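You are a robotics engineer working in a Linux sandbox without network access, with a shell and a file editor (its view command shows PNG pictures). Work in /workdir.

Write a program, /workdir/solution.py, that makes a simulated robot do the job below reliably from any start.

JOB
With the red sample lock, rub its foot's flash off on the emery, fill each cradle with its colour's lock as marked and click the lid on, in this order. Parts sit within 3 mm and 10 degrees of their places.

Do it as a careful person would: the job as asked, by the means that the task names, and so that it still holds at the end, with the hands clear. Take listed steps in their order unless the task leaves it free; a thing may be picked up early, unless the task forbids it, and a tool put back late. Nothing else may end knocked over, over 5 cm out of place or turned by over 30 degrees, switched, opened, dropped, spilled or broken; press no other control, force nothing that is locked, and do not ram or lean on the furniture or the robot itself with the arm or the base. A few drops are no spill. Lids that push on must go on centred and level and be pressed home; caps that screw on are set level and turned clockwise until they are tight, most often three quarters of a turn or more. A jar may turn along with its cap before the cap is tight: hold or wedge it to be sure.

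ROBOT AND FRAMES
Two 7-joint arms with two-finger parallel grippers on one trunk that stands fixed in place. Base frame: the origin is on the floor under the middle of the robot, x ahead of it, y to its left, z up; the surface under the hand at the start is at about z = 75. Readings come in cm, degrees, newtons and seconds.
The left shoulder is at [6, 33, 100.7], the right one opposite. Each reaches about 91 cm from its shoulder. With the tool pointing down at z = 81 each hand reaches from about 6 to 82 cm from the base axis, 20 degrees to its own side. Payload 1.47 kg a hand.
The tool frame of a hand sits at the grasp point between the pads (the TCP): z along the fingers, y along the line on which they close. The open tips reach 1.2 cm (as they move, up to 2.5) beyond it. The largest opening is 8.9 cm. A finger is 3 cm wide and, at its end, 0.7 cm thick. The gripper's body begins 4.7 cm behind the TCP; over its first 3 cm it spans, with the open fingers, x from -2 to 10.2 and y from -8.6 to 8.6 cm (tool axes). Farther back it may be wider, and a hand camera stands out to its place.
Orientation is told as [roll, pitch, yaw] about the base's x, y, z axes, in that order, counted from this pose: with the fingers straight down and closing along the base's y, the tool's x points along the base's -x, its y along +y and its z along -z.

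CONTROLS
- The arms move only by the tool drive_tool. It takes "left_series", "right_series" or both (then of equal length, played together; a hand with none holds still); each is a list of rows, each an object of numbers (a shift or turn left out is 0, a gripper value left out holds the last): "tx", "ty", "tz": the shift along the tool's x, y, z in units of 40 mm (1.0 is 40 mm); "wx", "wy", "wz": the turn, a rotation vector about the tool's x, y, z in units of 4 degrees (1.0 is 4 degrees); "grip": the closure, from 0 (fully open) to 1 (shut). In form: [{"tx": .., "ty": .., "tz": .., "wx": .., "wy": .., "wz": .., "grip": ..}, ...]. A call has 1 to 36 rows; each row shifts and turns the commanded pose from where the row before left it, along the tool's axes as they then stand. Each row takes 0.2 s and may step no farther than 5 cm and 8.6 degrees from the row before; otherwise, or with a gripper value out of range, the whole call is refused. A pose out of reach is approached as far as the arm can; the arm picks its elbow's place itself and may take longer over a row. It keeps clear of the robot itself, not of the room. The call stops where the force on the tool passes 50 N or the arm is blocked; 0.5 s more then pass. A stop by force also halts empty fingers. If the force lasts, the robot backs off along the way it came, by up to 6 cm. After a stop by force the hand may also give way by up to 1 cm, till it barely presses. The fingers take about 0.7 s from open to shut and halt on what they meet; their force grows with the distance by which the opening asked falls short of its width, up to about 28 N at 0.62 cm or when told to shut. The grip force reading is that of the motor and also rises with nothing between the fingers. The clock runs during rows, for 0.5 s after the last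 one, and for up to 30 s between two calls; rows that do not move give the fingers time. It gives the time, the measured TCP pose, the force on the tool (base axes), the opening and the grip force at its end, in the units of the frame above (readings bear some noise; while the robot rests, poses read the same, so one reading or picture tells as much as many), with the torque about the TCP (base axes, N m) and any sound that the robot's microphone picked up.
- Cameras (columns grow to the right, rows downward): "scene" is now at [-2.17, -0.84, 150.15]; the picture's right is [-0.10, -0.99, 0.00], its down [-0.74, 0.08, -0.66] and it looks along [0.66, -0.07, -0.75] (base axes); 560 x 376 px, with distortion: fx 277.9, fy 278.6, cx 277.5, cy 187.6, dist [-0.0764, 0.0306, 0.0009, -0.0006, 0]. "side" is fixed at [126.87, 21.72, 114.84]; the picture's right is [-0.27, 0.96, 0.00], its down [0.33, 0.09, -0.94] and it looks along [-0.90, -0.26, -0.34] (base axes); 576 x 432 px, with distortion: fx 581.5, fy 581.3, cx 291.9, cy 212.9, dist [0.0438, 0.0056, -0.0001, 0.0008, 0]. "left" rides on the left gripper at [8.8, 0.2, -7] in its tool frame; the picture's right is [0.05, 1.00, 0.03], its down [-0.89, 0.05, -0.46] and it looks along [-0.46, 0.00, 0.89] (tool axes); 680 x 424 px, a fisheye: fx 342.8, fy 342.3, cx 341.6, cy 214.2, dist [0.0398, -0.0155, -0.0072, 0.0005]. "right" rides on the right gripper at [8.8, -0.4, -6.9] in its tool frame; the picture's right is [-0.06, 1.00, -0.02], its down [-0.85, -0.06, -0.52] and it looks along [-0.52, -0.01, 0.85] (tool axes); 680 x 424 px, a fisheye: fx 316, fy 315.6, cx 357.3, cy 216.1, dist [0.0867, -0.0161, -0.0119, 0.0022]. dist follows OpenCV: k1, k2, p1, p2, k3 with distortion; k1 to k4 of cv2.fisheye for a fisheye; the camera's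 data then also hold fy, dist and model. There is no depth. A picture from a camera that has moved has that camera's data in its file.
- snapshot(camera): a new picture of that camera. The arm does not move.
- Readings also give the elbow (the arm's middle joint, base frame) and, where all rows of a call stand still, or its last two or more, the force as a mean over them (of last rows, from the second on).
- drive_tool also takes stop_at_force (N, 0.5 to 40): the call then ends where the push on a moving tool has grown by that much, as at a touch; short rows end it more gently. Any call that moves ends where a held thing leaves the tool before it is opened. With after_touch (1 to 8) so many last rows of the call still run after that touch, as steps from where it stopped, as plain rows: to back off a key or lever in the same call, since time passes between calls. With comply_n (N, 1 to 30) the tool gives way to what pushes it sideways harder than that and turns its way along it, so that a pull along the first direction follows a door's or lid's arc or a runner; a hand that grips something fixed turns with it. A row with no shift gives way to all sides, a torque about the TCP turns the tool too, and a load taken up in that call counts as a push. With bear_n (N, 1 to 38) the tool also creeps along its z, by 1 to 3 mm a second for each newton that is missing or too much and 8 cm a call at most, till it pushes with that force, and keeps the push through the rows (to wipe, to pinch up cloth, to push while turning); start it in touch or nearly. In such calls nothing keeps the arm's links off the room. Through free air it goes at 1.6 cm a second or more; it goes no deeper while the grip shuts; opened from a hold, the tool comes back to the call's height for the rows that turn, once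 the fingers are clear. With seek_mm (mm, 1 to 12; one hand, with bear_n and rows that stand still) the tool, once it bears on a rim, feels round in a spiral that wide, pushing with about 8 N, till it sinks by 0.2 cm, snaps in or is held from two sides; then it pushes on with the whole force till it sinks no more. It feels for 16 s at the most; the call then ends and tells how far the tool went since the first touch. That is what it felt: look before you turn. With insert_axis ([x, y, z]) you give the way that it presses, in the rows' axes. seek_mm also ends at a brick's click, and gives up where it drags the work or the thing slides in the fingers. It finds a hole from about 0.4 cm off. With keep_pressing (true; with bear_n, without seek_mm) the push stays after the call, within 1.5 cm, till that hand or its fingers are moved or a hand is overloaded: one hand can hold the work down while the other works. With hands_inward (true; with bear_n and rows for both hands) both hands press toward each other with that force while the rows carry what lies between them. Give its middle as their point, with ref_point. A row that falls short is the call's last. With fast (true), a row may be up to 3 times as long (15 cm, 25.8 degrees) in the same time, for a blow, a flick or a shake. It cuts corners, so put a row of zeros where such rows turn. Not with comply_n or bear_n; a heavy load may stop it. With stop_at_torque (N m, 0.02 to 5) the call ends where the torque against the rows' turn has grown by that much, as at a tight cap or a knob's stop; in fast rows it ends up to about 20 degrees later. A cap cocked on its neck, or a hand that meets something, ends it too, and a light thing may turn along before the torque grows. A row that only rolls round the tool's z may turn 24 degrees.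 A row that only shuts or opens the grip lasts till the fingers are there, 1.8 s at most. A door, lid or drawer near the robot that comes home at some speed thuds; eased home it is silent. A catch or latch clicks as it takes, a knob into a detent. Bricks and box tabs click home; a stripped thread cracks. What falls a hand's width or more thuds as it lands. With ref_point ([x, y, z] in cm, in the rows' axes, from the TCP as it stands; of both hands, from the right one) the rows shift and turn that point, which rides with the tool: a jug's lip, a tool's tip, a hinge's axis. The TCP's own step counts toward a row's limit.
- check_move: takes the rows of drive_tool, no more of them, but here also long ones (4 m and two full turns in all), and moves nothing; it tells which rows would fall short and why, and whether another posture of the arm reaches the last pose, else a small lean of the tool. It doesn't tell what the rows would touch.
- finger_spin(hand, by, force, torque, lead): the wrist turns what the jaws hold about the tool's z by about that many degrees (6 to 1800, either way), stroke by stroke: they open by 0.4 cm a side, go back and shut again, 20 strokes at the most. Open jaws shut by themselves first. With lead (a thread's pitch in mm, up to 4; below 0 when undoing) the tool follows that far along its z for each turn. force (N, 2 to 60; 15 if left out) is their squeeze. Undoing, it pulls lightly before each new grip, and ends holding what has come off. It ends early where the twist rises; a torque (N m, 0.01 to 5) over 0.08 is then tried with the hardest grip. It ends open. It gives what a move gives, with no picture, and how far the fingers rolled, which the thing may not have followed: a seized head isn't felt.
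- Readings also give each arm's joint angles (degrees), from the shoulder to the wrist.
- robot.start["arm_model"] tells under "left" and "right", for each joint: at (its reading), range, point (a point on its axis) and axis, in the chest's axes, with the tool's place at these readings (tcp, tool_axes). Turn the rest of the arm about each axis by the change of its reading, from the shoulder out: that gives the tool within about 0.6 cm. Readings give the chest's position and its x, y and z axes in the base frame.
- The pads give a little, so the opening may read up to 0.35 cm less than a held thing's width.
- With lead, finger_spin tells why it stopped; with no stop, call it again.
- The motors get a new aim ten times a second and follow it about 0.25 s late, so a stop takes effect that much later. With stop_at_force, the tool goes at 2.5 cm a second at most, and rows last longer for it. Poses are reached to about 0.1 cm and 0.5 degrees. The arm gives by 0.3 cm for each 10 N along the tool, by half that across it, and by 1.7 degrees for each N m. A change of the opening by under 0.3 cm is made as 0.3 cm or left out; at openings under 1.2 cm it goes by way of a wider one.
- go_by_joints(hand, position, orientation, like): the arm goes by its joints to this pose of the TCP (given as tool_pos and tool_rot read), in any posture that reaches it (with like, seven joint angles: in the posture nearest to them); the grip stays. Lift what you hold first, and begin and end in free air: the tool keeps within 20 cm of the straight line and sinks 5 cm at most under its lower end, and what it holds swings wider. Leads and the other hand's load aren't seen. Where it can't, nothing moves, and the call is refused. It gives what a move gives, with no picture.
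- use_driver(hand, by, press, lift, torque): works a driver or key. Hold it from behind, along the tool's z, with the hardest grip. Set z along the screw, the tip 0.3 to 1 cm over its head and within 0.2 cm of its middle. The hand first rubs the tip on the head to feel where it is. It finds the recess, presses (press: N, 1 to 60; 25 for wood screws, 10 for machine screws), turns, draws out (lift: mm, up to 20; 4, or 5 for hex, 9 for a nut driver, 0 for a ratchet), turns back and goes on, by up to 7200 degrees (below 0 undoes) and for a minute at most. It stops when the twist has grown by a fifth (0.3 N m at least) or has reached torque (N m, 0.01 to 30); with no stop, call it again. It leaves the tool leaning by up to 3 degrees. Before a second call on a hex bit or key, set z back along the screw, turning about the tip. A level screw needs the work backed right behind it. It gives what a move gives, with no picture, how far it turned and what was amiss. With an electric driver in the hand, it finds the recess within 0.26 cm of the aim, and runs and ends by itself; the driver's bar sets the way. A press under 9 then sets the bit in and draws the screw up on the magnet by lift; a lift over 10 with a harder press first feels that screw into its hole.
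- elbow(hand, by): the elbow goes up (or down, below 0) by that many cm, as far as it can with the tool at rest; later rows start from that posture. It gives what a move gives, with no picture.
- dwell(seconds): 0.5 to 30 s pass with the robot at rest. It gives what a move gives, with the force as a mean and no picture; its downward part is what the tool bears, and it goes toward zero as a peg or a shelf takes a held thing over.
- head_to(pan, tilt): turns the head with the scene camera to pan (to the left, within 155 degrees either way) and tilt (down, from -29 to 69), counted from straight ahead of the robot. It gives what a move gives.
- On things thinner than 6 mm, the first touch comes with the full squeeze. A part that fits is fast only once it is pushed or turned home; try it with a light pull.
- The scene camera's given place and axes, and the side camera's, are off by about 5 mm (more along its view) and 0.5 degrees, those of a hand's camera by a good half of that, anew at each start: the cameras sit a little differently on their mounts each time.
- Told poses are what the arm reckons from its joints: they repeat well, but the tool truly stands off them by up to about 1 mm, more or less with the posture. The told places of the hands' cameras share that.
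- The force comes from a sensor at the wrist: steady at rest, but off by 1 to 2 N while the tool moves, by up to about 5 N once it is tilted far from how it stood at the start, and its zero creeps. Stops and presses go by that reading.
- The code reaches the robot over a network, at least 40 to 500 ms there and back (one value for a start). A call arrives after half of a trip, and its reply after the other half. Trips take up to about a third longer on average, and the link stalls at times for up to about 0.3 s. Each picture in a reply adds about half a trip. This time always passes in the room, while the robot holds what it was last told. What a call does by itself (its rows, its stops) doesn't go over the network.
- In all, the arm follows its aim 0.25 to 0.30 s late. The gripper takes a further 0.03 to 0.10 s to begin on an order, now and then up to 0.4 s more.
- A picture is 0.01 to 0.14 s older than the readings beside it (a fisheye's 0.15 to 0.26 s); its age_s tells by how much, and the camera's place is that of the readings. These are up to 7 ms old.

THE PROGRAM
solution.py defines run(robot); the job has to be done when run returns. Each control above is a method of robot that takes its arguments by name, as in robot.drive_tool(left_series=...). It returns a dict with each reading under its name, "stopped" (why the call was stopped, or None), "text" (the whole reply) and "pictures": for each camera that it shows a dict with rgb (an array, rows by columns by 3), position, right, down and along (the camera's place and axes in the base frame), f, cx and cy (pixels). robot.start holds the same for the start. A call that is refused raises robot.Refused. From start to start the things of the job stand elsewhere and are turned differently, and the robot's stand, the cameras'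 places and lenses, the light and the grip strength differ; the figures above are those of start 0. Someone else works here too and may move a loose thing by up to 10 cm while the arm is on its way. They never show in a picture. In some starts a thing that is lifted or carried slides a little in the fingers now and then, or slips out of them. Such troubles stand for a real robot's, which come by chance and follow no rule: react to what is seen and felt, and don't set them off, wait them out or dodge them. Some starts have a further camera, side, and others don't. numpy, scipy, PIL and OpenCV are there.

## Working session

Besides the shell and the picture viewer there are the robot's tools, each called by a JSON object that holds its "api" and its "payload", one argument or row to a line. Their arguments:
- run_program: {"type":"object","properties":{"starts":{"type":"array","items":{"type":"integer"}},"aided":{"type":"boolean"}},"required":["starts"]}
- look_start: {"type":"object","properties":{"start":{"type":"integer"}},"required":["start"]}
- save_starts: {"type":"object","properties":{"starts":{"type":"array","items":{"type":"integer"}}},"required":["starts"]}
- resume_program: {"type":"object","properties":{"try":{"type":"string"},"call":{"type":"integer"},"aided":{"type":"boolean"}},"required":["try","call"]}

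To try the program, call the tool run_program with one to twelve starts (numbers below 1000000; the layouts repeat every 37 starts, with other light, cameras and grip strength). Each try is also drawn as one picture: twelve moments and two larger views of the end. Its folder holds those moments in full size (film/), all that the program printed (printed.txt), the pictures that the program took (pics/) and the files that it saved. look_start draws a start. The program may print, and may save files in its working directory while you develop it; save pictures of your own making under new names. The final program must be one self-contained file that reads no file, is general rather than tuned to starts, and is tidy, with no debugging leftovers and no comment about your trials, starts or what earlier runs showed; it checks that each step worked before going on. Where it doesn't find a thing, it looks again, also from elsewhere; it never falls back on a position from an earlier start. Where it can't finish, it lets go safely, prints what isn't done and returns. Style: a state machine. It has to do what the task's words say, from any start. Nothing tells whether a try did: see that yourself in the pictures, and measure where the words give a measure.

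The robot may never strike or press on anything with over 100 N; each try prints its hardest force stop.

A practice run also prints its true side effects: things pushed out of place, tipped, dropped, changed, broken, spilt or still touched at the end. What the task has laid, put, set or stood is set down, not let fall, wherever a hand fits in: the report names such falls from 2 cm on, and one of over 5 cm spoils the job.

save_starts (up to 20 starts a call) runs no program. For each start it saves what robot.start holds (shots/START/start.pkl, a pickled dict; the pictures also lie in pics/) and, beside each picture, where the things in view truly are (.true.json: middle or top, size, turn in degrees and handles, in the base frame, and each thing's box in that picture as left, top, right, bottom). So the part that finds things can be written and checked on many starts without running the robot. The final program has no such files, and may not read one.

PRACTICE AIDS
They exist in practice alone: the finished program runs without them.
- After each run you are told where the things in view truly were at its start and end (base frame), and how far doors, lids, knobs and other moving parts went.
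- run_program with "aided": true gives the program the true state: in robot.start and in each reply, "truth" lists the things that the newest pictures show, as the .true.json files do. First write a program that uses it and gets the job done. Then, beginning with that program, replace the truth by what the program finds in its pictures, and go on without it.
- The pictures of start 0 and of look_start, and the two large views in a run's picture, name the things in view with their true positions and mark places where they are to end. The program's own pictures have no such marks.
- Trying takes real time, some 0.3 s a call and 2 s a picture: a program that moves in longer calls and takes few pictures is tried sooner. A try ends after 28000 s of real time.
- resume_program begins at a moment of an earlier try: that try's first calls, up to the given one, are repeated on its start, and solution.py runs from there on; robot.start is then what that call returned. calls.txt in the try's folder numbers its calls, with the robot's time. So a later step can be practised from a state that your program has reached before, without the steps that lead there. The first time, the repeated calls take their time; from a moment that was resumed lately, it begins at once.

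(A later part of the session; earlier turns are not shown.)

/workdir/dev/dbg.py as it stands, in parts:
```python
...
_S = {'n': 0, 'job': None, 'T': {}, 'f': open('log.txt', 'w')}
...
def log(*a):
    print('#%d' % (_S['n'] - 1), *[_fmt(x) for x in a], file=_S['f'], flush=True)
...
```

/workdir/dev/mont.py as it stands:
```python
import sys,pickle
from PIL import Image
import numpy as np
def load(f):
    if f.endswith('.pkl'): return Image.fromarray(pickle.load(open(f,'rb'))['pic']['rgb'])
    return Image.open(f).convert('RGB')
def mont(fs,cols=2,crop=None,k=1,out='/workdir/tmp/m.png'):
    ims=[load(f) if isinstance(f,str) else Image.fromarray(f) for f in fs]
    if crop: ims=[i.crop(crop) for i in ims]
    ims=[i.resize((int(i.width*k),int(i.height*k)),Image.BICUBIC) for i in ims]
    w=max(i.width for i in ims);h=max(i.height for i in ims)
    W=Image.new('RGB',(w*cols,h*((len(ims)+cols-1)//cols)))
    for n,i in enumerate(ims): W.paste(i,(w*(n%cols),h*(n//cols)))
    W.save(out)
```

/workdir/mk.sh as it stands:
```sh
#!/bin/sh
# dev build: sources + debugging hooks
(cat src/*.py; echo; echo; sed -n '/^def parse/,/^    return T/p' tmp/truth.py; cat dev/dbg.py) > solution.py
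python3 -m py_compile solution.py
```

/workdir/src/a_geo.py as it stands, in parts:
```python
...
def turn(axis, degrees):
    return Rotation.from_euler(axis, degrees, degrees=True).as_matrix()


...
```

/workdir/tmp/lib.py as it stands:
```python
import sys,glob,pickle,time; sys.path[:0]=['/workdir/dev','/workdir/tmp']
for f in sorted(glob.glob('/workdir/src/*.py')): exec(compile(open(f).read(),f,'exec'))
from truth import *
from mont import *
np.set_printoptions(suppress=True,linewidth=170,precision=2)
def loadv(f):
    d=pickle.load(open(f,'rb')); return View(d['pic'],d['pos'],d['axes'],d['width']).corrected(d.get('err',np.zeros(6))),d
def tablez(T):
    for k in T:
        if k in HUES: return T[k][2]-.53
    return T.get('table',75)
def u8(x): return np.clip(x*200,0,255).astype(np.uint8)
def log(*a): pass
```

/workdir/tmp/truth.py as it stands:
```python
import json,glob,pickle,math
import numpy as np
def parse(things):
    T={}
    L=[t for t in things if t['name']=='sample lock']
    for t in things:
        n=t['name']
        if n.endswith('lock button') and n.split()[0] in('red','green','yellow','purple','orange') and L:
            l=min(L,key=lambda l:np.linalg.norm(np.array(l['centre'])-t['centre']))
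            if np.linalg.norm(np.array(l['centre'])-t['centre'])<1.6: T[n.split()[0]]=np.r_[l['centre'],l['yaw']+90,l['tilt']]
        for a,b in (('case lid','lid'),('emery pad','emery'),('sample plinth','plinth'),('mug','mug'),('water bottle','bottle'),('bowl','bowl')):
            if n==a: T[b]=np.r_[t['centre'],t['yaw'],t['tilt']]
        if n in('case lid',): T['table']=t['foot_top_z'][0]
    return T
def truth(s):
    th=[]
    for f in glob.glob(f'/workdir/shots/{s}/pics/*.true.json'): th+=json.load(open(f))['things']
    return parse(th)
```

{"api": "resume_program", "payload": {
  "try": "035_start48",
  "call": 425,
  "aided": true
}}

```text
start 48: the program ran to its end; ended at 758 s after 0 calls; force stops 0; side effects: none; picture: runs/036_start48/film.png
truly, at the start (base frame, cm): sample lock middle [71.9, 24.0, 74.6], turned -58.0 degrees; sample lock middle [65.8, 9.9, 74.6], turned -88.0 degrees; sample lock middle [59.6, 1.8, 74.6], turned 155.0 degrees; sample lock middle [73.2, 18.6, 74.6], turned -121.0 degrees; sample lock middle [68.9, 13.5, 74.6], turned -27.0 degrees; case lid middle [55.5, -10.8, 75.4], turned -30.0 degrees; yellow lock button middle [59.1, 0.8, 74.6], slid to -0.0 (shut 0.0, open 0.4); mug middle [57.0, -34.4, 78.7], turned -145.0 degrees; lid middle [64.2, -42.3, 95.0], turned 99.0 degrees; green lock button middle [66.9, 9.9, 74.6], slid to -0.0 (shut 0.0, open 0.4); water bottle middle [64.2, -42.3, 84.7], turned 99.0 degrees; sample plinth middle [73.4, 4.5, 75.0], turned -123.0 degrees; bowl middle [73.1, -32.0, 76.2], turned 39.0 degrees; cord lock button middle [79.5, -9.8, 74.6], slid to -0.0 (shut 0.0, open 0.4); orange lock button middle [69.4, 14.5, 74.6], slid to -0.0 (shut 0.0, open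 0.4); cord lock middle [80.7, -9.8, 74.6], turned 1.0 degrees
truly, at the end (base frame, cm): sample lock middle [74.3, 4.0, 76.0], turned 58.0 degrees; sample lock middle [77.4, 8.9, 76.0], turned 57.0 degrees; sample lock middle [75.9, 6.3, 76.0], turned 57.0 degrees; sample lock middle [72.9, 1.6, 76.0], turned 57.0 degrees; sample lock middle [71.4, -0.7, 76.0], turned 57.0 degrees; case lid middle [73.6, 4.5, 75.7], turned 57.0 degrees; lid middle [64.2, -42.3, 95.0], turned 99.0 degrees; mug middle [57.0, -34.4, 78.7], turned -145.0 degrees; water bottle middle [64.2, -42.3, 84.7], turned 99.0 degrees
truly, parts that move: yellow lock button slides from 0 (shut) to 4 (open) mm: -0 at the start, -0 to -0 on the way, -0 at the end; green lock button slides from 0 (shut) to 4 (open) mm: -0 at the start, -0 to -0 on the way, -0 at the end; cord lock button slides from 0 (shut) to 4 (open) mm: -0 at the start, -0 to -0 on the way, -0 at the end; orange lock button slides from 0 (shut) to 4 (open) mm: -0 at the start, -0 to -0 on the way, -0 at the end; purple lock button slides from 0 (shut) to 4 (open) mm: -0 at the start, -0 to -0 on the way, -0 at the end; red lock button slides from 0 (shut) to 4 (open) mm: -0 at the start, -0 to -0 on the way, -0 at the end
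[{'name': 'sample lock', 'centre': [74.3, 4.0, 76.0], 'size': [1.1, 1.1, 1.6], 'yaw': 58.0, 'tilt': 90, 'foot_top_z': [75.4, 76.6]}, {'name': 'sample lock', 'centre': [77.4, 8.9, 76.0], 'size': [1.1, 1.1, 1.6], 'yaw': 57.0, 'tilt': 90, 'foot_top_z': [75.3, 76.7]}, {'name': 'sample lock', 'centre': [75.9, 6.3, 76.0], 'size': [1.1, 1.1, 1.6], 'yaw': 57.0, 'tilt': 90, 'foot_top_z': [75.5, 76.6]}, {'name': 'sample lock', 'centre': [72.9, 1.6, 76.0], 'size': [1.1, 1.1, 1.6], 'yaw': 57.0, 'tilt': 90, 'foot_top_z': [75.4, 76.6]}, {'name': 'sample lock', 'centre': [71.4, -0.7, 76.0], 'size': [1.1, 1.1, 1.6], 'yaw': 57.0, 'tilt': 90, 'foot_top_z': [75.5, 76.6]}, {'name': 'case lid', 'centre': [73.6, 4.5, 75.7], 'size': [16.0, 5.4, 2.7], 'yaw': 57.0, 'tilt': 0, 'foot_top_z': [74.4, 77.1]}, {'name': 'lid', 'centre': [64.2, -42.3, 95.0], 'size': [3.2, 3.2, 1.3], 'yaw': 99.0, 'tilt': 0, 'foot_top_z': [94.4, 95.7]}, {'name': 'mug', 'centre': [57.0, -34.4, 78.7], 'size': [11.3, 7.6, 9.2], 'yaw': -145.0, 'tilt': 0, 'foot_top_z': [74.0, 83.3], 'handles': [[52.7, -37.4, 79.4]]}, {'name': 'water bottle', 'centre': [64.2, -42.3, 84.7], 'size': [6.4, 6.4, 21.3], 'yaw': 99.0, 'tilt': 0, 'foot_top_z': [74.0, 95.3]}]
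757.5
```

```bash
cd /workdir && cat > solution.py <<'EOF'
def show(r):
    print(r['time_s'], ' | '.join('%s %s %s' % (t['centre'][:2], t['yaw'], round(t['foot_top_z'][1]-t['foot_top_z'][0],1)) for t in r.get('truth') or [] if t['name'] in ('sample lock','case lid')), file=f)
f = open('log.txt', 'w')
def run(robot):
    show(robot.start)
    for k in range(40):
        show(robot.dwell(seconds=0.5))
    for k in range(6):
        show(robot.dwell(seconds=10))
    f.flush()
EOF
```

```text
(no output)
```

{"api": "resume_program", "payload": {
  "try": "035_start48",
  "call": 425,
  "aided": true
}}

```text
start 48: the program ran to its end; ended at 864 s after 46 calls; force stops 0; side effects: none; picture: runs/037_start48/film.png
truly, at the start (base frame, cm): sample lock middle [71.9, 24.0, 74.6], turned -58.0 degrees; sample lock middle [65.8, 9.9, 74.6], turned -88.0 degrees; sample lock middle [59.6, 1.8, 74.6], turned 155.0 degrees; sample lock middle [73.2, 18.6, 74.6], turned -121.0 degrees; sample lock middle [68.9, 13.5, 74.6], turned -27.0 degrees; case lid middle [55.5, -10.8, 75.4], turned -30.0 degrees; yellow lock button middle [59.1, 0.8, 74.6], slid to -0.0 (shut 0.0, open 0.4); mug middle [57.0, -34.4, 78.7], turned -145.0 degrees; lid middle [64.2, -42.3, 95.0], turned 99.0 degrees; green lock button middle [66.9, 9.9, 74.6], slid to -0.0 (shut 0.0, open 0.4); water bottle middle [64.2, -42.3, 84.7], turned 99.0 degrees; sample plinth middle [73.4, 4.5, 75.0], turned -123.0 degrees; bowl middle [73.1, -32.0, 76.2], turned 39.0 degrees; cord lock button middle [79.5, -9.8, 74.6], slid to -0.0 (shut 0.0, open 0.4); orange lock button middle [69.4, 14.5, 74.6], slid to -0.0 (shut 0.0, open 0.4); cord lock middle [80.7, -9.8, 74.6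], turned 1.0 degrees
truly, at the end (base frame, cm): sample lock middle [74.3, 4.0, 76.0], turned 58.0 degrees; sample lock middle [77.4, 8.9, 76.0], turned 57.0 degrees; sample lock middle [75.9, 6.3, 76.0], turned 57.0 degrees; sample lock middle [72.9, 1.5, 76.0], turned 57.0 degrees; sample lock middle [71.4, -0.7, 76.0], turned 57.0 degrees; case lid middle [73.6, 4.5, 75.7], turned 57.0 degrees; lid middle [64.2, -42.3, 95.0], turned 99.0 degrees; mug middle [57.0, -34.4, 78.7], turned -145.0 degrees; water bottle middle [64.2, -42.3, 84.7], turned 99.0 degrees
truly, parts that move: yellow lock button slides from 0 (shut) to 4 (open) mm: -0 at the start, -0 to -0 on the way, -0 at the end; green lock button slides from 0 (shut) to 4 (open) mm: -0 at the start, -0 to -0 on the way, -0 at the end; cord lock button slides from 0 (shut) to 4 (open) mm: -0 at the start, -0 to -0 on the way, -0 at the end; orange lock button slides from 0 (shut) to 4 (open) mm: -0 at the start, -0 to -0 on the way, -0 at the end
```

```bash
cd /workdir && cat runs/037_start48/log.txt | awk '{t=$1; $1=""; if ($0!=p) print t, $0; p=$0}'; tail -1 runs/037_start48/log.txt
```

```text
757.5  [74.3, 4.0] 58.0 1.2 | [77.4, 8.9] 57.0 1.4 | [75.9, 6.3] 57.0 1.1 | [72.9, 1.6] 57.0 1.2 | [71.4, -0.7] 57.0 1.1 | [73.6, 4.5] 57.0 2.7
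759.7  [74.3, 4.0] 58.0 1.2 | [77.4, 8.9] 57.0 1.4 | [75.9, 6.3] 57.0 1.1 | [73.0, 1.7] 57.0 1.2 | [71.4, -0.7] 57.0 1.1 | [73.6, 4.5] 57.0 2.7
761.9  [74.3, 4.0] 58.0 1.2 | [77.4, 8.9] 57.0 1.4 | [75.9, 6.3] 57.0 1.1 | [72.9, 1.6] 57.0 1.2 | [71.4, -0.7] 57.0 1.1 | [73.6, 4.5] 57.0 2.7
764.0  [74.3, 4.0] 58.0 1.2 | [77.4, 8.9] 57.0 1.4 | [75.9, 6.3] 57.0 1.1 | [73.0, 1.7] 57.0 1.2 | [71.4, -0.7] 57.0 1.1 | [73.6, 4.5] 57.0 2.7
766.1  [74.3, 4.0] 58.0 1.2 | [77.4, 8.9] 57.0 1.4 | [75.9, 6.3] 57.0 1.1 | [72.9, 1.6] 57.0 1.2 | [71.4, -0.7] 57.0 1.1 | [73.6, 4.5] 57.0 2.7
768.3  [74.3, 4.0] 58.0 1.2 | [77.4, 8.9] 57.0 1.4 | [75.9, 6.3] 57.0 1.1 | [73.0, 1.7] 57.0 1.2 | [71.4, -0.7] 57.0 1.1 | [73.6, 4.5] 57.0 2.7
770.4  [74.3, 4.0] 58.0 1.2 | [77.4, 8.9] 57.0 1.4 | [75.9, 6.3] 57.0 1.1 | [72.9, 1.6] 57.0 1.2 | [71.4, -0.7] 57.0 1.1 | [73.6, 4.5] 57.0 2.7
772.6  [74.3, 4.0] 58.0 1.2 | [77.4, 8.9] 57.0 1.4 | [75.9, 6.3] 57.0 1.1 | [73.0, 1.7] 57.0 1.2 | [71.4, -0.7] 57.0 1.1 | [73.6, 4.5] 57.0 2.7
773.7  [74.3, 4.0] 58.0 1.2 | [77.4, 8.9] 57.0 1.4 | [75.9, 6.3] 57.0 1.1 | [73.0, 1.8] 57.0 1.2 | [71.4, -0.7] 57.0 1.1 | [73.6, 4.5] 57.0 2.7
774.7  [74.3, 4.0] 58.0 1.2 | [77.4, 8.9] 57.0 1.4 | [75.9, 6.3] 57.0 1.1 | [72.9, 1.6] 57.0 1.1 | [71.4, -0.7] 57.0 1.1 | [73.6, 4.5] 57.0 2.7
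775.8  [74.3, 4.0] 58.0 1.2 | [77.4, 8.9] 57.0 1.4 | [75.9, 6.3] 57.0 1.1 | [72.9, 1.5] 57.0 1.2 | [71.4, -0.7] 57.0 1.1 | [73.6, 4.5] 57.0 2.7
776.9  [74.3, 4.0] 58.0 1.2 | [77.4, 8.9] 57.0 1.4 | [75.9, 6.3] 57.0 1.1 | [72.9, 1.6] 57.0 1.0 | [71.4, -0.7] 57.0 1.1 | [73.6, 4.5] 57.0 2.7
777.9  [74.3, 4.0] 58.0 1.2 | [77.4, 8.9] 57.0 1.4 | [75.9, 6.3] 57.0 1.1 | [73.0, 1.7] 57.0 1.2 | [71.4, -0.7] 57.0 1.1 | [73.6, 4.5] 57.0 2.7
779.0  [74.3, 4.0] 58.0 1.2 | [77.4, 8.9] 57.0 1.4 | [75.9, 6.3] 57.0 1.1 | [72.9, 1.7] 57.0 1.1 | [71.4, -0.7] 57.0 1.1 | [73.6, 4.5] 57.0 2.7
780.1  [74.3, 4.0] 58.0 1.2 | [77.4, 8.9] 57.0 1.4 | [75.9, 6.3] 57.0 1.1 | [72.9, 1.5] 57.0 1.2 | [71.4, -0.7] 57.0 1.1 | [73.6, 4.5] 57.0 2.7
781.1  [74.3, 4.0] 58.0 1.2 | [77.4, 8.9] 57.0 1.4 | [75.9, 6.3] 57.0 1.1 | [72.9, 1.6] 57.0 1.1 | [71.4, -0.7] 57.0 1.1 | [73.6, 4.5] 57.0 2.7
782.2  [74.3, 4.0] 58.0 1.2 | [77.4, 8.9] 57.0 1.4 | [75.9, 6.3] 57.0 1.1 | [73.0, 1.7] 57.0 1.2 | [71.4, -0.7] 57.0 1.1 | [73.6, 4.5] 57.0 2.7
783.5  [74.3, 4.0] 58.0 1.2 | [77.4, 8.9] 57.0 1.4 | [75.9, 6.3] 57.0 1.1 | [72.9, 1.5] 57.0 1.2 | [71.4, -0.7] 57.0 1.1 | [73.6, 4.5] 57.0 2.7
784.6  [74.3, 4.0] 58.0 1.2 | [77.4, 8.9] 57.0 1.4 | [75.9, 6.3] 57.0 1.1 | [72.9, 1.6] 57.0 1.1 | [71.4, -0.7] 57.0 1.1 | [73.6, 4.5] 57.0 2.7
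785.6  [74.3, 4.0] 58.0 1.2 | [77.4, 8.9] 57.0 1.4 | [75.9, 6.3] 57.0 1.1 | [73.0, 1.7] 57.0 1.2 | [71.4, -0.7] 57.0 1.1 | [73.6, 4.5] 57.0 2.7
786.7  [74.3, 4.0] 58.0 1.2 | [77.4, 8.9] 57.0 1.4 | [75.9, 6.3] 57.0 1.1 | [72.9, 1.6] 57.0 1.2 | [71.4, -0.7] 57.0 1.1 | [73.6, 4.5] 57.0 2.7
787.8  [74.3, 4.0] 58.0 1.2 | [77.4, 8.9] 57.0 1.4 | [75.9, 6.3] 57.0 1.1 | [72.9, 1.5] 57.0 1.2 | [71.4, -0.7] 57.0 1.1 | [73.6, 4.5] 57.0 2.7
788.9  [74.3, 4.0] 58.0 1.2 | [77.4, 8.9] 57.0 1.4 | [75.9, 6.3] 57.0 1.1 | [72.9, 1.6] 57.0 1.2 | [71.4, -0.7] 57.0 1.1 | [73.6, 4.5] 57.0 2.7
789.9  [74.3, 4.0] 58.0 1.2 | [77.4, 8.9] 57.0 1.4 | [75.9, 6.3] 57.0 1.1 | [73.0, 1.7] 57.0 1.2 | [71.4, -0.7] 57.0 1.1 | [73.6, 4.5] 57.0 2.7
792.1  [74.3, 4.0] 58.0 1.2 | [77.4, 8.9] 57.0 1.4 | [75.9, 6.3] 57.0 1.1 | [72.9, 1.6] 57.0 1.2 | [71.4, -0.7] 57.0 1.1 | [73.6, 4.5] 57.0 2.7
793.2  [74.3, 4.0] 58.0 1.2 | [77.4, 8.9] 57.0 1.4 | [75.9, 6.3] 57.0 1.1 | [72.9, 1.5] 57.0 1.2 | [71.4, -0.7] 57.0 1.1 | [73.6, 4.5] 57.0 2.7
794.2  [74.3, 4.0] 58.0 1.2 | [77.4, 8.9] 57.0 1.4 | [75.9, 6.3] 57.0 1.1 | [73.0, 1.7] 57.0 1.2 | [71.4, -0.7] 57.0 1.1 | [73.6, 4.5] 57.0 2.7
795.3  [74.3, 4.0] 58.0 1.2 | [77.4, 8.9] 57.0 1.4 | [75.9, 6.3] 57.0 1.1 | [73.0, 1.8] 57.0 1.2 | [71.4, -0.7] 57.0 1.1 | [73.6, 4.5] 57.0 2.7
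796.4  [74.3, 4.0] 58.0 1.2 | [77.4, 8.9] 57.0 1.4 | [75.9, 6.3] 57.0 1.1 | [72.9, 1.6] 57.0 1.2 | [71.4, -0.7] 57.0 1.1 | [73.6, 4.5] 57.0 2.7
797.5  [74.3, 4.0] 58.0 1.2 | [77.4, 8.9] 57.0 1.4 | [75.9, 6.3] 57.0 1.1 | [72.9, 1.5] 57.0 1.2 | [71.4, -0.7] 57.0 1.1 | [73.6, 4.5] 57.0 2.7
798.5  [74.3, 4.0] 58.0 1.2 | [77.4, 8.9] 57.0 1.4 | [75.9, 6.3] 57.0 1.1 | [72.9, 1.7] 57.0 1.1 | [71.4, -0.7] 57.0 1.1 | [73.6, 4.5] 57.0 2.7
799.6  [74.3, 4.0] 58.0 1.2 | [77.4, 8.9] 57.0 1.4 | [75.9, 6.3] 57.0 1.1 | [73.0, 1.7] 57.0 1.2 | [71.4, -0.7] 57.0 1.1 | [73.6, 4.5] 57.0 2.7
821.8  [74.3, 4.0] 58.0 1.2 | [77.4, 8.9] 57.0 1.4 | [75.9, 6.3] 57.0 1.1 | [73.0, 1.8] 57.0 1.2 | [71.4, -0.7] 57.0 1.1 | [73.6, 4.5] 57.0 2.7
843.0  [74.3, 4.0] 58.0 1.2 | [77.4, 8.9] 57.0 1.4 | [75.9, 6.3] 57.0 1.1 | [73.0, 1.7] 57.0 1.2 | [71.4, -0.7] 57.0 1.1 | [73.6, 4.5] 57.0 2.7
864.1  [74.3, 4.0] 58.0 1.2 | [77.4, 8.9] 57.0 1.4 | [75.9, 6.3] 57.0 1.1 | [72.9, 1.6] 57.0 1.2 | [71.4, -0.7] 57.0 1.1 | [73.6, 4.5] 57.0 2.7
864.1 [74.3, 4.0] 58.0 1.2 | [77.4, 8.9] 57.0 1.4 | [75.9, 6.3] 57.0 1.1 | [72.9, 1.6] 57.0 1.2 | [71.4, -0.7] 57.0 1.1 | [73.6, 4.5] 57.0 2.7
```

```bash
cd /workdir && cat > tmp/rock.py <<'EOF'
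exec(open('tmp/lib.py').read())
for r in sum([sorted(glob.glob('runs/%s*'%a)) for a in sys.argv[1:]],[]):
    seq={}
    for f in sorted(glob.glob(r+'/*.pkl')):
        d=pickle.load(open(f,'rb'))
        if 'filled' not in d: break
        T=d['truth']
        for c in d['filled']:
            if c in T and 'plinth' in d['places']:
                yaw=d['places']['plinth'][3]
                seq.setdefault(c,[]).append((T[c][:3],yaw))
    out=[]
    for c,l in seq.items():
        u=turn('z',l[0][1])[:,0]
        x=np.array([p@u for p,_ in l]); x-=x.mean()
        out.append('%s n%d %.2f'%(c[0],len(x),np.ptp(x)))
    print(r[5:],' | '.join(out))
EOF
python3 tmp/rock.py 030 035
```

```text
030_start15 g n24 0.00 | r n19 0.00 | y n14 0.00 | o n9 0.00 | p n4 0.00
030_start37 r n32 0.00 | o n27 0.00 | y n20 0.00 | p n13 0.00 | g n6 0.00
030_start38 y n29 0.00 | g n23 0.00 | o n18 0.00 | p n12 0.00 | r n6 0.00
030_start39 y n28 0.00 | r n23 0.00 | g n13 0.00 | o n11 0.00 | p n4 0.00
030_start40 y n24 0.00 | p n19 0.00 | o n14 0.00 | g n8 0.00 | r n4 0.00
030_start41 g n22 0.01 | o n19 0.01 | y n14 0.01 | p n9 0.01 | r n4 0.00
030_start42 g n22 0.00 | o n19 0.09 | r n14 0.00 | p n9 0.00 | y n3 0.00
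030_start43 p n24 0.00 | y n18 0.00 | r n13 0.00 | g n6 0.00 | o n4 0.00
030_start44 o n24 0.00 | g n18 0.00 | p n14 0.00 | r n9 0.00 | y n4 0.00
030_start45 r n28 0.00 | y n23 0.00 | g n16 0.00 | o n11 0.00 | p n4 0.00
030_start46 y n26 0.00 | o n20 0.00 | g n15 0.00 | r n9 0.00 | p n4 0.00
030_start47 y n26 0.00 | o n21 0.00 | r n16 0.00 | g n11 0.00 | p n4 0.00
035_start48 y n32 0.00 | g n26 0.00 | o n22 0.00 | r n15 0.00 | p n7 0.00
035_start50 g n23 0.00 | o n19 0.00 | y n13 0.00 | p n9 0.00 | r n4 0.00
035_start51 r n26 0.00 | y n20 0.00 | o n17 0.00 | g n6 0.00 | p n4 0.00
035_start52 g n24 0.10 | r n19 0.00 | y n14 0.00 | o n9 0.00 | p n4 0.00
035_start54 y n22 0.00 | p n18 0.00 | g n12 0.00 | r n8 0.00 | o n4 0.00
035_start55 y n24 0.00 | p n19 0.00 | g n13 0.00 | o n9 0.00 | r n4 0.00
035_start56 g n24 0.06 | o n21 0.00 | y n15 0.00 | r n10 0.00 | p n4 0.00
035_start58 r n30 0.00 | o n24 0.00 | p n17 0.00 | g n10 0.00 | y n4 0.00
035_start59 p n27 0.00 | g n22 0.00 | r n17 0.00 | y n11 0.00 | o n5 0.00
035_start60 y n31 0.00 | o n27 0.22 | g n17 0.03 | r n13 0.00 | p n6 0.00
035_start61 r n24 0.00 | g n18 0.00 | y n14 0.00 | o n9 0.00 | p n4 0.00
035_start86 g n26 0.00 | r n21 0.00 | y n16 0.00 | p n11 0.00 | o n4 0.00
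```

```bash
cd /workdir && cat > dev/rock.py <<'EOF'

# ---- rocking logger, rub skipped
def rock(job, tag):
    L = []
    for k in range(8):
        r = job.robot.dwell(seconds=0.5 + 0.1 * (k % 3))
        L.append([t['centre'][:2] for t in r.get('truth') or [] if t['name'] in ('sample lock', 'case lid')])
    L = np.array(L)
    log('ROCK', tag, np.linalg.norm(np.ptp(L, axis=0), axis=1), L[-1, -1])
class _Count:
    def __init__(self, robot): self._r, self.n = robot, 0
    def __getattr__(self, k):
        v = getattr(self._r, k)
        if k in ('start', 'Refused'): return v
        def f(**a):
            self.n += 1
            return v(**a)
        return f
_cover0, _press0, _finish0 = Job.cover, Job.press, Job.finish
def cover(self):
    rock(self, 'before')
    d = {k: v for k, v in self.__dict__.items() if k in ('table', 'places', 'worktop', 'centre', 'order', 'hues', 'filled', 'clean_looks')}
    pickle.dump((d, self.arm.side, {s: (a.camera_error, a.calibrated, a.chain, a.last_view) for s, a in self.arms.items()}), open('job_%d.state' % self.robot.n, 'wb'))
    return _cover0(self)
def press(self):
    rock(self, 'laid')
    return _press0(self)
def finish(self):
    _finish0(self)
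    rock(self, 'end')
Job.cover, Job.press, Job.finish = cover, press, finish
def rub(self): return self.review
Job.rub = rub
def run(robot):
    _S['job'] = Job(_Count(robot))
    _S['job'].run()
EOF
./mk.sh && cat dev/rock.py >> solution.py && python3 -m py_compile solution.py
```

```text
(no output)
```

{"api": "run_program", "payload": {
  "starts": [48,85,60,97,74,75,76,77,78,79,80,81],
  "aided": true
}}

```text
start 48: the program crashed; ended at 343 s after 238 calls; force stops 0; side effects: none; picture: runs/038_start48/film.png
truly, at the start (base frame, cm): sample lock middle [71.9, 24.0, 74.6], turned -58.0 degrees; sample lock middle [65.8, 9.9, 74.6], turned -88.0 degrees; sample lock middle [59.6, 1.8, 74.6], turned 155.0 degrees; sample lock middle [73.2, 18.6, 74.6], turned -121.0 degrees; sample lock middle [68.9, 13.5, 74.6], turned -27.0 degrees; case lid middle [55.5, -10.8, 75.4], turned -30.0 degrees; yellow lock button middle [59.1, 0.8, 74.6], slid to -0.0 (shut 0.0, open 0.4); mug middle [57.0, -34.4, 78.7], turned -145.0 degrees; lid middle [64.2, -42.3, 95.0], turned 99.0 degrees; green lock button middle [66.9, 9.9, 74.6], slid to -0.0 (shut 0.0, open 0.4); water bottle middle [64.2, -42.3, 84.7], turned 99.0 degrees; sample plinth middle [73.4, 4.5, 75.0], turned -123.0 degrees; bowl middle [73.1, -32.0, 76.2], turned 39.0 degrees; cord lock button middle [79.5, -9.8, 74.6], slid to -0.0 (shut 0.0, open 0.4); orange lock button middle [69.4, 14.5, 74.6], slid to -0.0 (shut 0.0, open 0.4); cord lock middle [80.7, -9.8, 74.6], turned 1.0 degrees
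truly, at the end (base frame, cm): sample lock middle [74.3, 3.9, 76.0], turned 61.0 degrees; sample lock middle [77.1, 8.6, 76.0], turned 57.0 degrees; sample lock middle [75.7, 6.3, 76.0], turned 58.0 degrees; sample lock middle [72.8, 1.6, 76.0], turned 58.0 degrees; sample lock middle [71.2, -0.8, 76.0], turned 58.0 degrees; case lid middle [55.5, -10.8, 75.4], turned -30.0 degrees; orange lock button middle [70.2, -0.2, 76.0], slid to -0.0 (shut 0.0, open 0.4); purple lock button middle [71.8, 2.2, 76.0], slid to -0.0 (shut 0.0, open 0.4); red lock button middle [73.3, 4.5, 76.0], slid to -0.0 (shut 0.0, open 0.4); sample plinth middle [73.4, 4.5, 75.0], turned -123.0 degrees; yellow lock button middle [74.8, 6.9, 76.0], slid to -0.0 (shut 0.0, open 0.4); green lock button middle [76.2, 9.3, 76.0], slid to -0.0 (shut 0.0, open 0.4); cord lock button middle [79.5, -9.8, 74.6], slid to -0.0 (shut 0.0, open 0.4); cord lock middle [80.7, -9.8, 74.6], turned 1.0 degrees; blocked cord lock middle [83.2, -7.5, 74.6], turned 111.0 degrees; springless cord lock middle [86.7, 2.4, 74.6], turned 26.0 degrees
truly, parts that move: yellow lock button slides from 0 (shut) to 4 (open) mm: -0 at the start, -0 to -0 on the way, -0 at the end; green lock button slides from 0 (shut) to 4 (open) mm: -0 at the start, -0 to -0 on the way, -0 at the end; cord lock button slides from 0 (shut) to 4 (open) mm: -0 at the start, -0 to -0 on the way, -0 at the end; orange lock button slides from 0 (shut) to 4 (open) mm: -0 at the start, -0 to -0 on the way, -0 at the end; purple lock button slides from 0 (shut) to 4 (open) mm: -0 at the start, -0 to -0 on the way, -0 at the end; red lock button slides from 0 (shut) to 4 (open) mm: -0 at the start, -0 to -0 on the way, -0 at the end
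Traceback (most recent call last):
  File "solution.py", line 1527, in run
    _S['job'].run()
    ~~~~~~~~~~~~~^^
  File "solution.py", line 1419, in run
    following = state()
  File "solution.py", line 1514, in cover
    pickle.dump((d, self.arm.side, {s: (a.camera_error, a.calibrated, a.chain, a.last_view) for s, a in self.arms.items()}), open('job_%d.state' % self.robot.n, 'wb'))
    ~~~~~~~~~~~^^^^^^^^^^^^^^^^^^^^^^^^^^^^^^^^^^^^^^^^^^^^^^^^^^^^^^^^^^^^^^^^^^^^^^^^^^^^^^^^^^^^^^^^^^^^^^^^^^^^^^^^^^^^^^^^^^^^^^^^^^^^^^^^^^^^^^^^^^^^^^^^^^^^^^^^
_pickle.PicklingError: Can't pickle <class '<run_path>.Chain'>: import of module '<run_path>' failed

start 85: the program crashed; ended at 542 s after 270 calls; force stops 0; side effects: none; picture: runs/038_start85/film.png
truly, at the start (base frame, cm): sample lock middle [71.9, 24.0, 74.6], turned -58.0 degrees; sample lock middle [65.8, 9.9, 74.6], turned -88.0 degrees; sample lock middle [59.6, 1.8, 74.6], turned 155.0 degrees; sample lock middle [73.2, 18.6, 74.6], turned -121.0 degrees; sample lock middle [68.9, 13.5, 74.6], turned -27.0 degrees; case lid middle [55.5, -10.8, 75.4], turned -30.0 degrees; yellow lock button middle [59.1, 0.7, 74.6], slid to -0.0 (shut 0.0, open 0.4); mug middle [57.0, -34.4, 78.7], turned -145.0 degrees; lid middle [64.2, -42.4, 95.0], turned 99.0 degrees; green lock button middle [66.9, 9.9, 74.6], slid to -0.0 (shut 0.0, open 0.4); sample plinth middle [73.4, 4.4, 75.0], turned -123.0 degrees; water bottle middle [64.2, -42.4, 84.7], turned 99.0 degrees; orange lock button middle [69.4, 14.5, 74.6], slid to -0.0 (shut 0.0, open 0.4); cord lock button middle [79.5, -9.9, 74.6], slid to -0.0 (shut 0.0, open 0.4); bowl middle [73.0, -32.0, 76.2], turned 39.0 degrees
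truly, at the end (base frame, cm): sample lock middle [74.2, 4.0, 76.0], turned 57.0 degrees; sample lock middle [77.2, 8.7, 76.0], turned 57.0 degrees; sample lock middle [75.7, 6.3, 76.0], turned 55.0 degrees; sample lock middle [72.7, 1.6, 76.0], turned 57.0 degrees; sample lock middle [71.2, -0.7, 76.0], turned 58.0 degrees; case lid middle [55.5, -10.8, 75.4], turned -30.0 degrees; yellow lock button middle [74.8, 7.0, 76.0], slid to -0.0 (shut 0.0, open 0.4); red lock button middle [73.3, 4.6, 76.0], slid to -0.0 (shut 0.0, open 0.4); green lock button middle [76.3, 9.3, 76.0], slid to -0.0 (shut 0.0, open 0.4); purple lock button middle [71.7, 2.3, 76.0], slid to -0.0 (shut 0.0, open 0.4); sample plinth middle [73.4, 4.4, 75.0], turned -123.0 degrees; orange lock button middle [70.2, -0.1, 76.0], slid to -0.0 (shut 0.0, open 0.4); springless cord lock middle [86.7, 2.3, 74.6], turned 25.0 degrees; cord lock button middle [87.7, 2.8, 74.6], slid to -0.0 (shut 0.0, open 0.4); cord lock button middle [85.9, -1.6, 74.6], slid to -0.0 (shut 0.0, open 0.4); emery pad middle [87.4, 18.4, 74.7], turned 157.0 degrees
truly, parts that move: yellow lock button slides from 0 (shut) to 4 (open) mm: -0 at the start, -0 to -0 on the way, -0 at the end; green lock button slides from 0 (shut) to 4 (open) mm: -0 at the start, -0 to -0 on the way, -0 at the end; orange lock button slides from 0 (shut) to 4 (open) mm: -0 at the start, -0 to -0 on the way, -0 at the end; cord lock button slides from 0 (shut) to 4 (open) mm: -0 at the start, -0 to -0 on the way, -0 at the end; purple lock button slides from 0 (shut) to 4 (open) mm: -0 at the start, -0 to -0 on the way, -0 at the end; red lock button slides from 0 (shut) to 4 (open) mm: -0 at the start, -0 to -0 on the way, -0 at the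 end
Traceback (most recent call last):
  File "solution.py", line 1527, in run
    _S['job'].run()
    ~~~~~~~~~~~~~^^
  File "solution.py", line 1419, in run
    following = state()
  File "solution.py", line 1514, in cover
    pickle.dump((d, self.arm.side, {s: (a.camera_error, a.calibrated, a.chain, a.last_view) for s, a in self.arms.items()}), open('job_%d.state' % self.robot.n, 'wb'))
    ~~~~~~~~~~~^^^^^^^^^^^^^^^^^^^^^^^^^^^^^^^^^^^^^^^^^^^^^^^^^^^^^^^^^^^^^^^^^^^^^^^^^^^^^^^^^^^^^^^^^^^^^^^^^^^^^^^^^^^^^^^^^^^^^^^^^^^^^^^^^^^^^^^^^^^^^^^^^^^^^^^^
_pickle.PicklingError: Can't pickle <class '<run_path>.Chain'>: import of module '<run_path>' failed

start 60: the program crashed; ended at 460 s after 265 calls; force stops 0; side effects: none; picture: runs/038_start60/film.png
truly, at the start (base frame, cm): sample lock middle [72.5, 23.4, 74.8], turned -46.0 degrees; sample lock middle [57.4, -3.0, 74.8], turned -92.0 degrees; sample lock middle [59.6, 12.5, 74.8], turned 160.0 degrees; sample lock middle [74.2, 15.4, 74.8], turned -132.0 degrees; sample lock middle [64.1, 9.8, 74.8], turned -16.0 degrees; case lid middle [55.2, -15.0, 75.6], turned -71.0 degrees; mug middle [50.1, -32.6, 78.9], turned -175.0 degrees; green lock button middle [58.5, -3.0, 74.8], slid to -0.0 (shut 0.0, open 0.4); lid middle [61.7, -44.6, 95.2], turned 67.0 degrees; yellow lock button middle [59.2, 11.5, 74.8], slid to -0.0 (shut 0.0, open 0.4); bowl middle [65.8, -33.8, 76.6], turned 18.0 degrees; orange lock button middle [64.4, 10.9, 74.8], slid to -0.0 (shut 0.0, open 0.4); water bottle middle [61.7, -44.6, 84.9], turned 67.0 degrees; sample plinth middle [72.2, 3.5, 75.2], turned -109.0 degrees
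truly, at the end (base frame, cm): sample lock middle [73.0, 3.2, 76.2], turned 70.0 degrees; sample lock middle [74.9, 8.5, 76.2], turned 71.0 degrees; sample lock middle [74.0, 5.7, 76.2], turned 71.0 degrees; sample lock middle [72.2, 0.4, 76.2], turned 71.0 degrees; sample lock middle [71.3, -2.1, 76.2], turned 67.0 degrees; case lid middle [55.2, -15.0, 75.6], turned -71.0 degrees; red lock button middle [72.0, 3.6, 76.2], slid to -0.0 (shut 0.0, open 0.4); purple lock button middle [71.1, 0.7, 76.2], slid to -0.0 (shut 0.0, open 0.4); orange lock button middle [70.2, -1.6, 76.2], slid to -0.0 (shut 0.0, open 0.4); yellow lock button middle [72.9, 6.1, 76.2], slid to -0.0 (shut 0.0, open 0.4); sample plinth middle [72.2, 3.5, 75.2], turned -109.0 degrees; green lock button middle [73.8, 8.9, 76.2], slid to -0.0 (shut 0.0, open 0.4); cord lock button middle [77.3, -11.9, 74.8], slid to -0.0 (shut 0.0, open 0.4); springless cord lock middle [85.2, -0.2, 74.8], turned 22.0 degrees; cord lock button middle [84.1, -4.0, 74.8], slid to -0.0 (shut 0.0, open 0.4); cord lock middle [78.4, -11.9, 74.8], turned -2.0 degrees
truly, parts that move: green lock button slides from 0 (shut) to 4 (open) mm: -0 at the start, -0 to -0 on the way, -0 at the end; yellow lock button slides from 0 (shut) to 4 (open) mm: -0 at the start, -0 to -0 on the way, -0 at the end; orange lock button slides from 0 (shut) to 4 (open) mm: -0 at the start, -0 to -0 on the way, -0 at the end; purple lock button slides from 0 (shut) to 4 (open) mm: -0 at the start, -0 to -0 on the way, -0 at the end; cord lock button slides from 0 (shut) to 4 (open) mm: -0 at the start, -0 to -0 on the way, -0 at the end; red lock button slides from 0 (shut) to 4 (open) mm: -0 at the start, -0 to -0 on the way, -0 at the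 end
Traceback (most recent call last):
  File "solution.py", line 1527, in run
    _S['job'].run()
    ~~~~~~~~~~~~~^^
  File "solution.py", line 1419, in run
    following = state()
  File "solution.py", line 1514, in cover
    pickle.dump((d, self.arm.side, {s: (a.camera_error, a.calibrated, a.chain, a.last_view) for s, a in self.arms.items()}), open('job_%d.state' % self.robot.n, 'wb'))
    ~~~~~~~~~~~^^^^^^^^^^^^^^^^^^^^^^^^^^^^^^^^^^^^^^^^^^^^^^^^^^^^^^^^^^^^^^^^^^^^^^^^^^^^^^^^^^^^^^^^^^^^^^^^^^^^^^^^^^^^^^^^^^^^^^^^^^^^^^^^^^^^^^^^^^^^^^^^^^^^^^^^
_pickle.PicklingError: Can't pickle <class '<run_path>.Chain'>: import of module '<run_path>' failed

start 97: the program crashed; ended at 373 s after 253 calls; force stops 0; side effects: none; picture: runs/038_start97/film.png
truly, at the start (base frame, cm): sample lock middle [72.5, 23.4, 74.8], turned -46.0 degrees; sample lock middle [57.4, -3.0, 74.8], turned -92.0 degrees; sample lock middle [59.6, 12.5, 74.8], turned 160.0 degrees; sample lock middle [74.2, 15.4, 74.8], turned -132.0 degrees; sample lock middle [64.1, 9.8, 74.8], turned -16.0 degrees; case lid middle [55.2, -15.0, 75.6], turned -71.0 degrees; yellow lock button middle [59.2, 11.5, 74.8], slid to -0.0 (shut 0.0, open 0.4); orange lock button middle [64.4, 10.9, 74.8], slid to -0.0 (shut 0.0, open 0.4); red lock button middle [73.3, 24.2, 74.8], slid to -0.0 (shut 0.0, open 0.4); mug middle [50.1, -32.6, 78.9], turned -175.0 degrees; purple lock button middle [75.0, 14.6, 74.8], slid to -0.0 (shut 0.0, open 0.4); green lock button middle [58.5, -3.0, 74.8], slid to -0.0 (shut 0.0, open 0.4); lid middle [61.7, -44.6, 95.2], turned 67.0 degrees; sample plinth middle [72.2, 3.5, 75.2], turned -109.0 degrees
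truly, at the end (base frame, cm): sample lock middle [73.1, 3.3, 76.2], turned 71.0 degrees; sample lock middle [75.0, 8.4, 76.2], turned 68.0 degrees; sample lock middle [74.0, 5.7, 76.2], turned 70.0 degrees; sample lock middle [72.3, 0.6, 76.2], turned 68.0 degrees; sample lock middle [71.2, -2.2, 76.2], turned 71.0 degrees; case lid middle [55.2, -15.0, 75.6], turned -71.0 degrees; purple lock button middle [71.2, 1.0, 76.2], slid to -0.0 (shut 0.0, open 0.4); orange lock button middle [70.1, -1.8, 76.2], slid to -0.0 (shut 0.0, open 0.4); red lock button middle [72.0, 3.7, 76.2], slid to -0.0 (shut 0.0, open 0.4); sample plinth middle [72.2, 3.5, 75.2], turned -109.0 degrees; yellow lock button middle [73.0, 6.1, 76.2], slid to -0.0 (shut 0.0, open 0.4); green lock button middle [73.9, 8.8, 76.2], slid to -0.0 (shut 0.0, open 0.4); cord lock button middle [77.3, -11.9, 74.8], slid to -0.0 (shut 0.0, open 0.4); cord lock middle [78.4, -11.9, 74.8], turned -2.0 degrees; cord lock button middle [84.1, -4.0, 74.8], slid to -0.0 (shut 0.0, open 0.4); blocked cord lock middle [81.1, -9.8, 74.8], turned 107.0 degrees
truly, parts that move: yellow lock button slides from 0 (shut) to 4 (open) mm: -0 at the start, -0 to -0 on the way, -0 at the end; orange lock button slides from 0 (shut) to 4 (open) mm: -0 at the start, -0 to -0 on the way, -0 at the end; red lock button slides from 0 (shut) to 4 (open) mm: -0 at the start, -0 to -0 on the way, -0 at the end; purple lock button slides from 0 (shut) to 4 (open) mm: -0 at the start, -0 to -0 on the way, -0 at the end; green lock button slides from 0 (shut) to 4 (open) mm: -0 at the start, -0 to -0 on the way, -0 at the end; cord lock button slides from 0 (shut) to 4 (open) mm: -0 at the start, -0 to -0 on the way, -0 at the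 end
Traceback (most recent call last):
  File "solution.py", line 1527, in run
    _S['job'].run()
    ~~~~~~~~~~~~~^^
  File "solution.py", line 1419, in run
    following = state()
  File "solution.py", line 1514, in cover
    pickle.dump((d, self.arm.side, {s: (a.camera_error, a.calibrated, a.chain, a.last_view) for s, a in self.arms.items()}), open('job_%d.state' % self.robot.n, 'wb'))
    ~~~~~~~~~~~^^^^^^^^^^^^^^^^^^^^^^^^^^^^^^^^^^^^^^^^^^^^^^^^^^^^^^^^^^^^^^^^^^^^^^^^^^^^^^^^^^^^^^^^^^^^^^^^^^^^^^^^^^^^^^^^^^^^^^^^^^^^^^^^^^^^^^^^^^^^^^^^^^^^^^^^
_pickle.PicklingError: Can't pickle <class '<run_path>.Chain'>: import of module '<run_path>' failed

start 74: the program crashed; ended at 575 s after 317 calls; force stops 0; side effects: none; picture: runs/038_start74/film.png
truly, at the start (base frame, cm): sample lock middle [72.7, 15.4, 75.5], turned -62.0 degrees; sample lock middle [63.9, -7.4, 75.5], turned -120.0 degrees; sample lock middle [67.3, 3.6, 75.5], turned -180.0 degrees; sample lock middle [70.9, 7.5, 75.5], turned -125.0 degrees; sample lock middle [61.3, 1.8, 75.5], turned -38.0 degrees; case lid middle [53.4, -16.0, 76.3], turned -88.0 degrees; green lock button middle [64.9, -8.0, 75.5], slid to -0.0 (shut 0.0, open 0.4); mug middle [55.4, -37.9, 79.7], turned -157.0 degrees; orange lock button middle [62.0, 2.7, 75.5], slid to -0.0 (shut 0.0, open 0.4); lid middle [64.7, -48.6, 96.0], turned 83.0 degrees; yellow lock button middle [67.3, 2.4, 75.5], slid to -0.0 (shut 0.0, open 0.4); red lock button middle [73.7, 15.9, 75.5], slid to -0.0 (shut 0.0, open 0.4); purple lock button middle [71.8, 6.9, 75.5], slid to -0.0 (shut 0.0, open 0.4)
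truly, at the end (base frame, cm): sample lock middle [76.6, -3.2, 76.9], turned 55.0 degrees; sample lock middle [79.8, 1.2, 76.9], turned 55.0 degrees; sample lock middle [78.3, -0.9, 76.9], turned 55.0 degrees; sample lock middle [75.0, -5.6, 76.9], turned 55.0 degrees; sample lock middle [73.4, -7.9, 76.9], turned 55.0 degrees; case lid middle [57.8, -11.2, 76.3], turned -87.0 degrees; red lock button middle [75.7, -2.5, 76.9], slid to -0.0 (shut 0.0, open 0.4); yellow lock button middle [77.4, -0.3, 76.9], slid to -0.0 (shut 0.0, open 0.4); purple lock button middle [74.1, -4.9, 76.9], slid to -0.0 (shut 0.0, open 0.4); sample plinth middle [75.9, -2.7, 75.9], turned -125.0 degrees; green lock button middle [78.9, 1.9, 76.9], slid to -0.0 (shut 0.0, open 0.4); orange lock button middle [72.5, -7.2, 76.9], slid to -0.0 (shut 0.0, open 0.4); emery pad middle [86.0, 8.5, 75.7], turned -133.0 degrees; springless cord lock middle [88.4, -5.3, 75.5], turned 23.0 degrees; cord lock button middle [87.4, -9.2, 75.5], slid to -0.0 (shut 0.0, open 0.4); cord lock button middle [89.4, -4.9, 75.5], slid to -0.0 (shut 0.0, open 0.4)
truly, parts that move: green lock button slides from 0 (shut) to 4 (open) mm: -0 at the start, -0 to -0 on the way, -0 at the end; orange lock button slides from 0 (shut) to 4 (open) mm: -0 at the start, -0 to -0 on the way, -0 at the end; yellow lock button slides from 0 (shut) to 4 (open) mm: -0 at the start, -0 to -0 on the way, -0 at the end; red lock button slides from 0 (shut) to 4 (open) mm: -0 at the start, -0 to -0 on the way, -0 at the end; purple lock button slides from 0 (shut) to 4 (open) mm: -0 at the start, -0 to -0 on the way, -0 at the end; cord lock button slides from 0 (shut) to 4 (open) mm: -0 at the start, -0 to -0 on the way, -0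 at the end
Traceback (most recent call last):
  File "solution.py", line 1527, in run
    _S['job'].run()
    ~~~~~~~~~~~~~^^
  File "solution.py", line 1419, in run
    following = state()
  File "solution.py", line 1514, in cover
    pickle.dump((d, self.arm.side, {s: (a.camera_error, a.calibrated, a.chain, a.last_view) for s, a in self.arms.items()}), open('job_%d.state' % self.robot.n, 'wb'))
    ~~~~~~~~~~~^^^^^^^^^^^^^^^^^^^^^^^^^^^^^^^^^^^^^^^^^^^^^^^^^^^^^^^^^^^^^^^^^^^^^^^^^^^^^^^^^^^^^^^^^^^^^^^^^^^^^^^^^^^^^^^^^^^^^^^^^^^^^^^^^^^^^^^^^^^^^^^^^^^^^^^^
_pickle.PicklingError: Can't pickle <class '<run_path>.Chain'>: import of module '<run_path>' failed

start 75: the program crashed; ended at 471 s after 246 calls; force stops 0; side effects: none; picture: runs/038_start75/film.png
truly, at the start (base frame, cm): sample lock middle [42.9, 54.8, 74.8], turned -38.0 degrees; sample lock middle [41.2, 43.3, 74.8], turned -103.0 degrees; sample lock middle [38.6, 25.3, 74.8], turned -125.0 degrees; sample lock middle [42.9, 38.2, 74.8], turned -122.0 degrees; sample lock middle [43.0, 28.0, 74.8], turned -26.0 degrees; case lid middle [38.3, 14.0, 75.6], turned -57.0 degrees; green lock button middle [42.4, 43.1, 74.8], slid to -0.0 (shut 0.0, open 0.4); red lock button middle [43.6, 55.7, 74.8], slid to -0.0 (shut 0.0, open 0.4); purple lock button middle [43.9, 37.6, 74.8], slid to -0.0 (shut 0.0, open 0.4); sample plinth middle [49.9, 39.5, 75.2], turned -81.0 degrees; emery pad middle [52.0, 57.2, 74.9], turned -91.0 degrees; lid middle [73.3, -3.1, 95.2], turned 103.0 degrees; springless cord lock middle [61.2, 46.4, 74.8], turned 64.0 degrees; orange lock button middle [43.5, 29.0, 74.8], slid to -0.0 (shut 0.0, open 0.4); mug middle [61.7, 0.8, 79.1],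 turned -171.0 degrees; yellow lock button middle [39.5, 24.7, 74.8], slid to -0.0 (shut 0.0, open 0.4)
truly, at the end (base frame, cm): sample lock middle [51.0, 39.7, 76.2], turned 99.0 degrees; sample lock middle [50.0, 45.1, 76.2], turned 100.0 degrees; sample lock middle [50.5, 42.3, 76.2], turned 97.0 degrees; sample lock middle [51.3, 36.8, 76.2], turned 99.0 degrees; sample lock middle [51.8, 34.2, 76.2], turned 100.0 degrees; case lid middle [38.3, 14.0, 75.6], turned -57.0 degrees; purple lock button middle [50.2, 36.6, 76.2], slid to -0.0 (shut 0.0, open 0.4); red lock button middle [49.9, 39.5, 76.2], slid to -0.0 (shut 0.0, open 0.4); orange lock button middle [50.7, 34.0, 76.2], slid to -0.0 (shut 0.0, open 0.4); sample plinth middle [50.0, 39.5, 75.2], turned -81.0 degrees; yellow lock button middle [49.4, 42.2, 76.2], slid to -0.0 (shut 0.0, open 0.4); green lock button middle [48.9, 44.9, 76.2], slid to -0.0 (shut 0.0, open 0.4); springless cord lock middle [61.2, 46.4, 74.8], turned 64.0 degrees; cord lock button middle [63.1, 32.4, 74.8], slid to -0.0 (shut 0.0, open 0.4); cord lock middle [64.0, 33.1, 74.8], turned 40.0 degrees; blocked cord lock middle [64.6, 36.5, 74.8], turned 149.0 degrees
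truly, parts that move: green lock button slides from 0 (shut) to 4 (open) mm: -0 at the start, -0 to -0 on the way, -0 at the end; red lock button slides from 0 (shut) to 4 (open) mm: -0 at the start, -0 to -0 on the way, -0 at the end; purple lock button slides from 0 (shut) to 4 (open) mm: -0 at the start, -0 to -0 on the way, -0 at the end; orange lock button slides from 0 (shut) to 4 (open) mm: -0 at the start, -0 to -0 on the way, -0 at the end; yellow lock button slides from 0 (shut) to 4 (open) mm: -0 at the start, -0 to -0 on the way, -0 at the end; cord lock button slides from 0 (shut) to 4 (open) mm: -0 at the start, -0 to -0 on the way, -0 at the end
Traceback (most recent call last):
  File "solution.py", line 1527, in run
    _S['job'].run()
    ~~~~~~~~~~~~~^^
  File "solution.py", line 1419, in run
    following = state()
  File "solution.py", line 1514, in cover
    pickle.dump((d, self.arm.side, {s: (a.camera_error, a.calibrated, a.chain, a.last_view) for s, a in self.arms.items()}), open('job_%d.state' % self.robot.n, 'wb'))
    ~~~~~~~~~~~^^^^^^^^^^^^^^^^^^^^^^^^^^^^^^^^^^^^^^^^^^^^^^^^^^^^^^^^^^^^^^^^^^^^^^^^^^^^^^^^^^^^^^^^^^^^^^^^^^^^^^^^^^^^^^^^^^^^^^^^^^^^^^^^^^^^^^^^^^^^^^^^^^^^^^^^
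_pickle.PicklingError: Can't pickle <class '<run_path>.Chain'>: import of module '<run_path>' failed

start 76: the program crashed; ended at 475 s after 302 calls; force stops 0; side effects: none; picture: runs/038_start76/film.png
truly, at the start (base frame, cm): sample lock middle [67.7, 13.3, 76.4], turned -82.0 degrees; sample lock middle [65.3, 1.2, 76.4], turned -104.0 degrees; sample lock middle [55.1, -4.9, 76.4], turned 147.0 degrees; sample lock middle [73.7, 9.4, 76.4], turned -127.0 degrees; sample lock middle [69.1, 8.6, 76.4], turned -53.0 degrees; case lid middle [59.0, -22.1, 77.2], turned 104.0 degrees; yellow lock button middle [54.5, -5.9, 76.4], slid to -0.0 (shut 0.0, open 0.4); mug middle [48.5, -40.0, 80.6], turned 175.0 degrees; green lock button middle [66.4, 0.9, 76.4], slid to -0.0 (shut 0.0, open 0.4); sample plinth middle [73.5, -3.5, 76.8], turned -162.0 degrees; red lock button middle [68.8, 13.5, 76.4], slid to -0.0 (shut 0.0, open 0.4); lid middle [58.9, -50.8, 96.9], turned 50.0 degrees; orange lock button middle [70.0, 9.3, 76.4], slid to -0.0 (shut 0.0, open 0.4); bowl middle [68.1, -38.0, 78.1], turned 46.0 degrees; cord lock button middle [77.9, -18.0, 76.4], slid to -0.0 (shut 0.0, open 0.4); cord lock middle [79.0, -18.1, 76.4], turned -5.0 degrees
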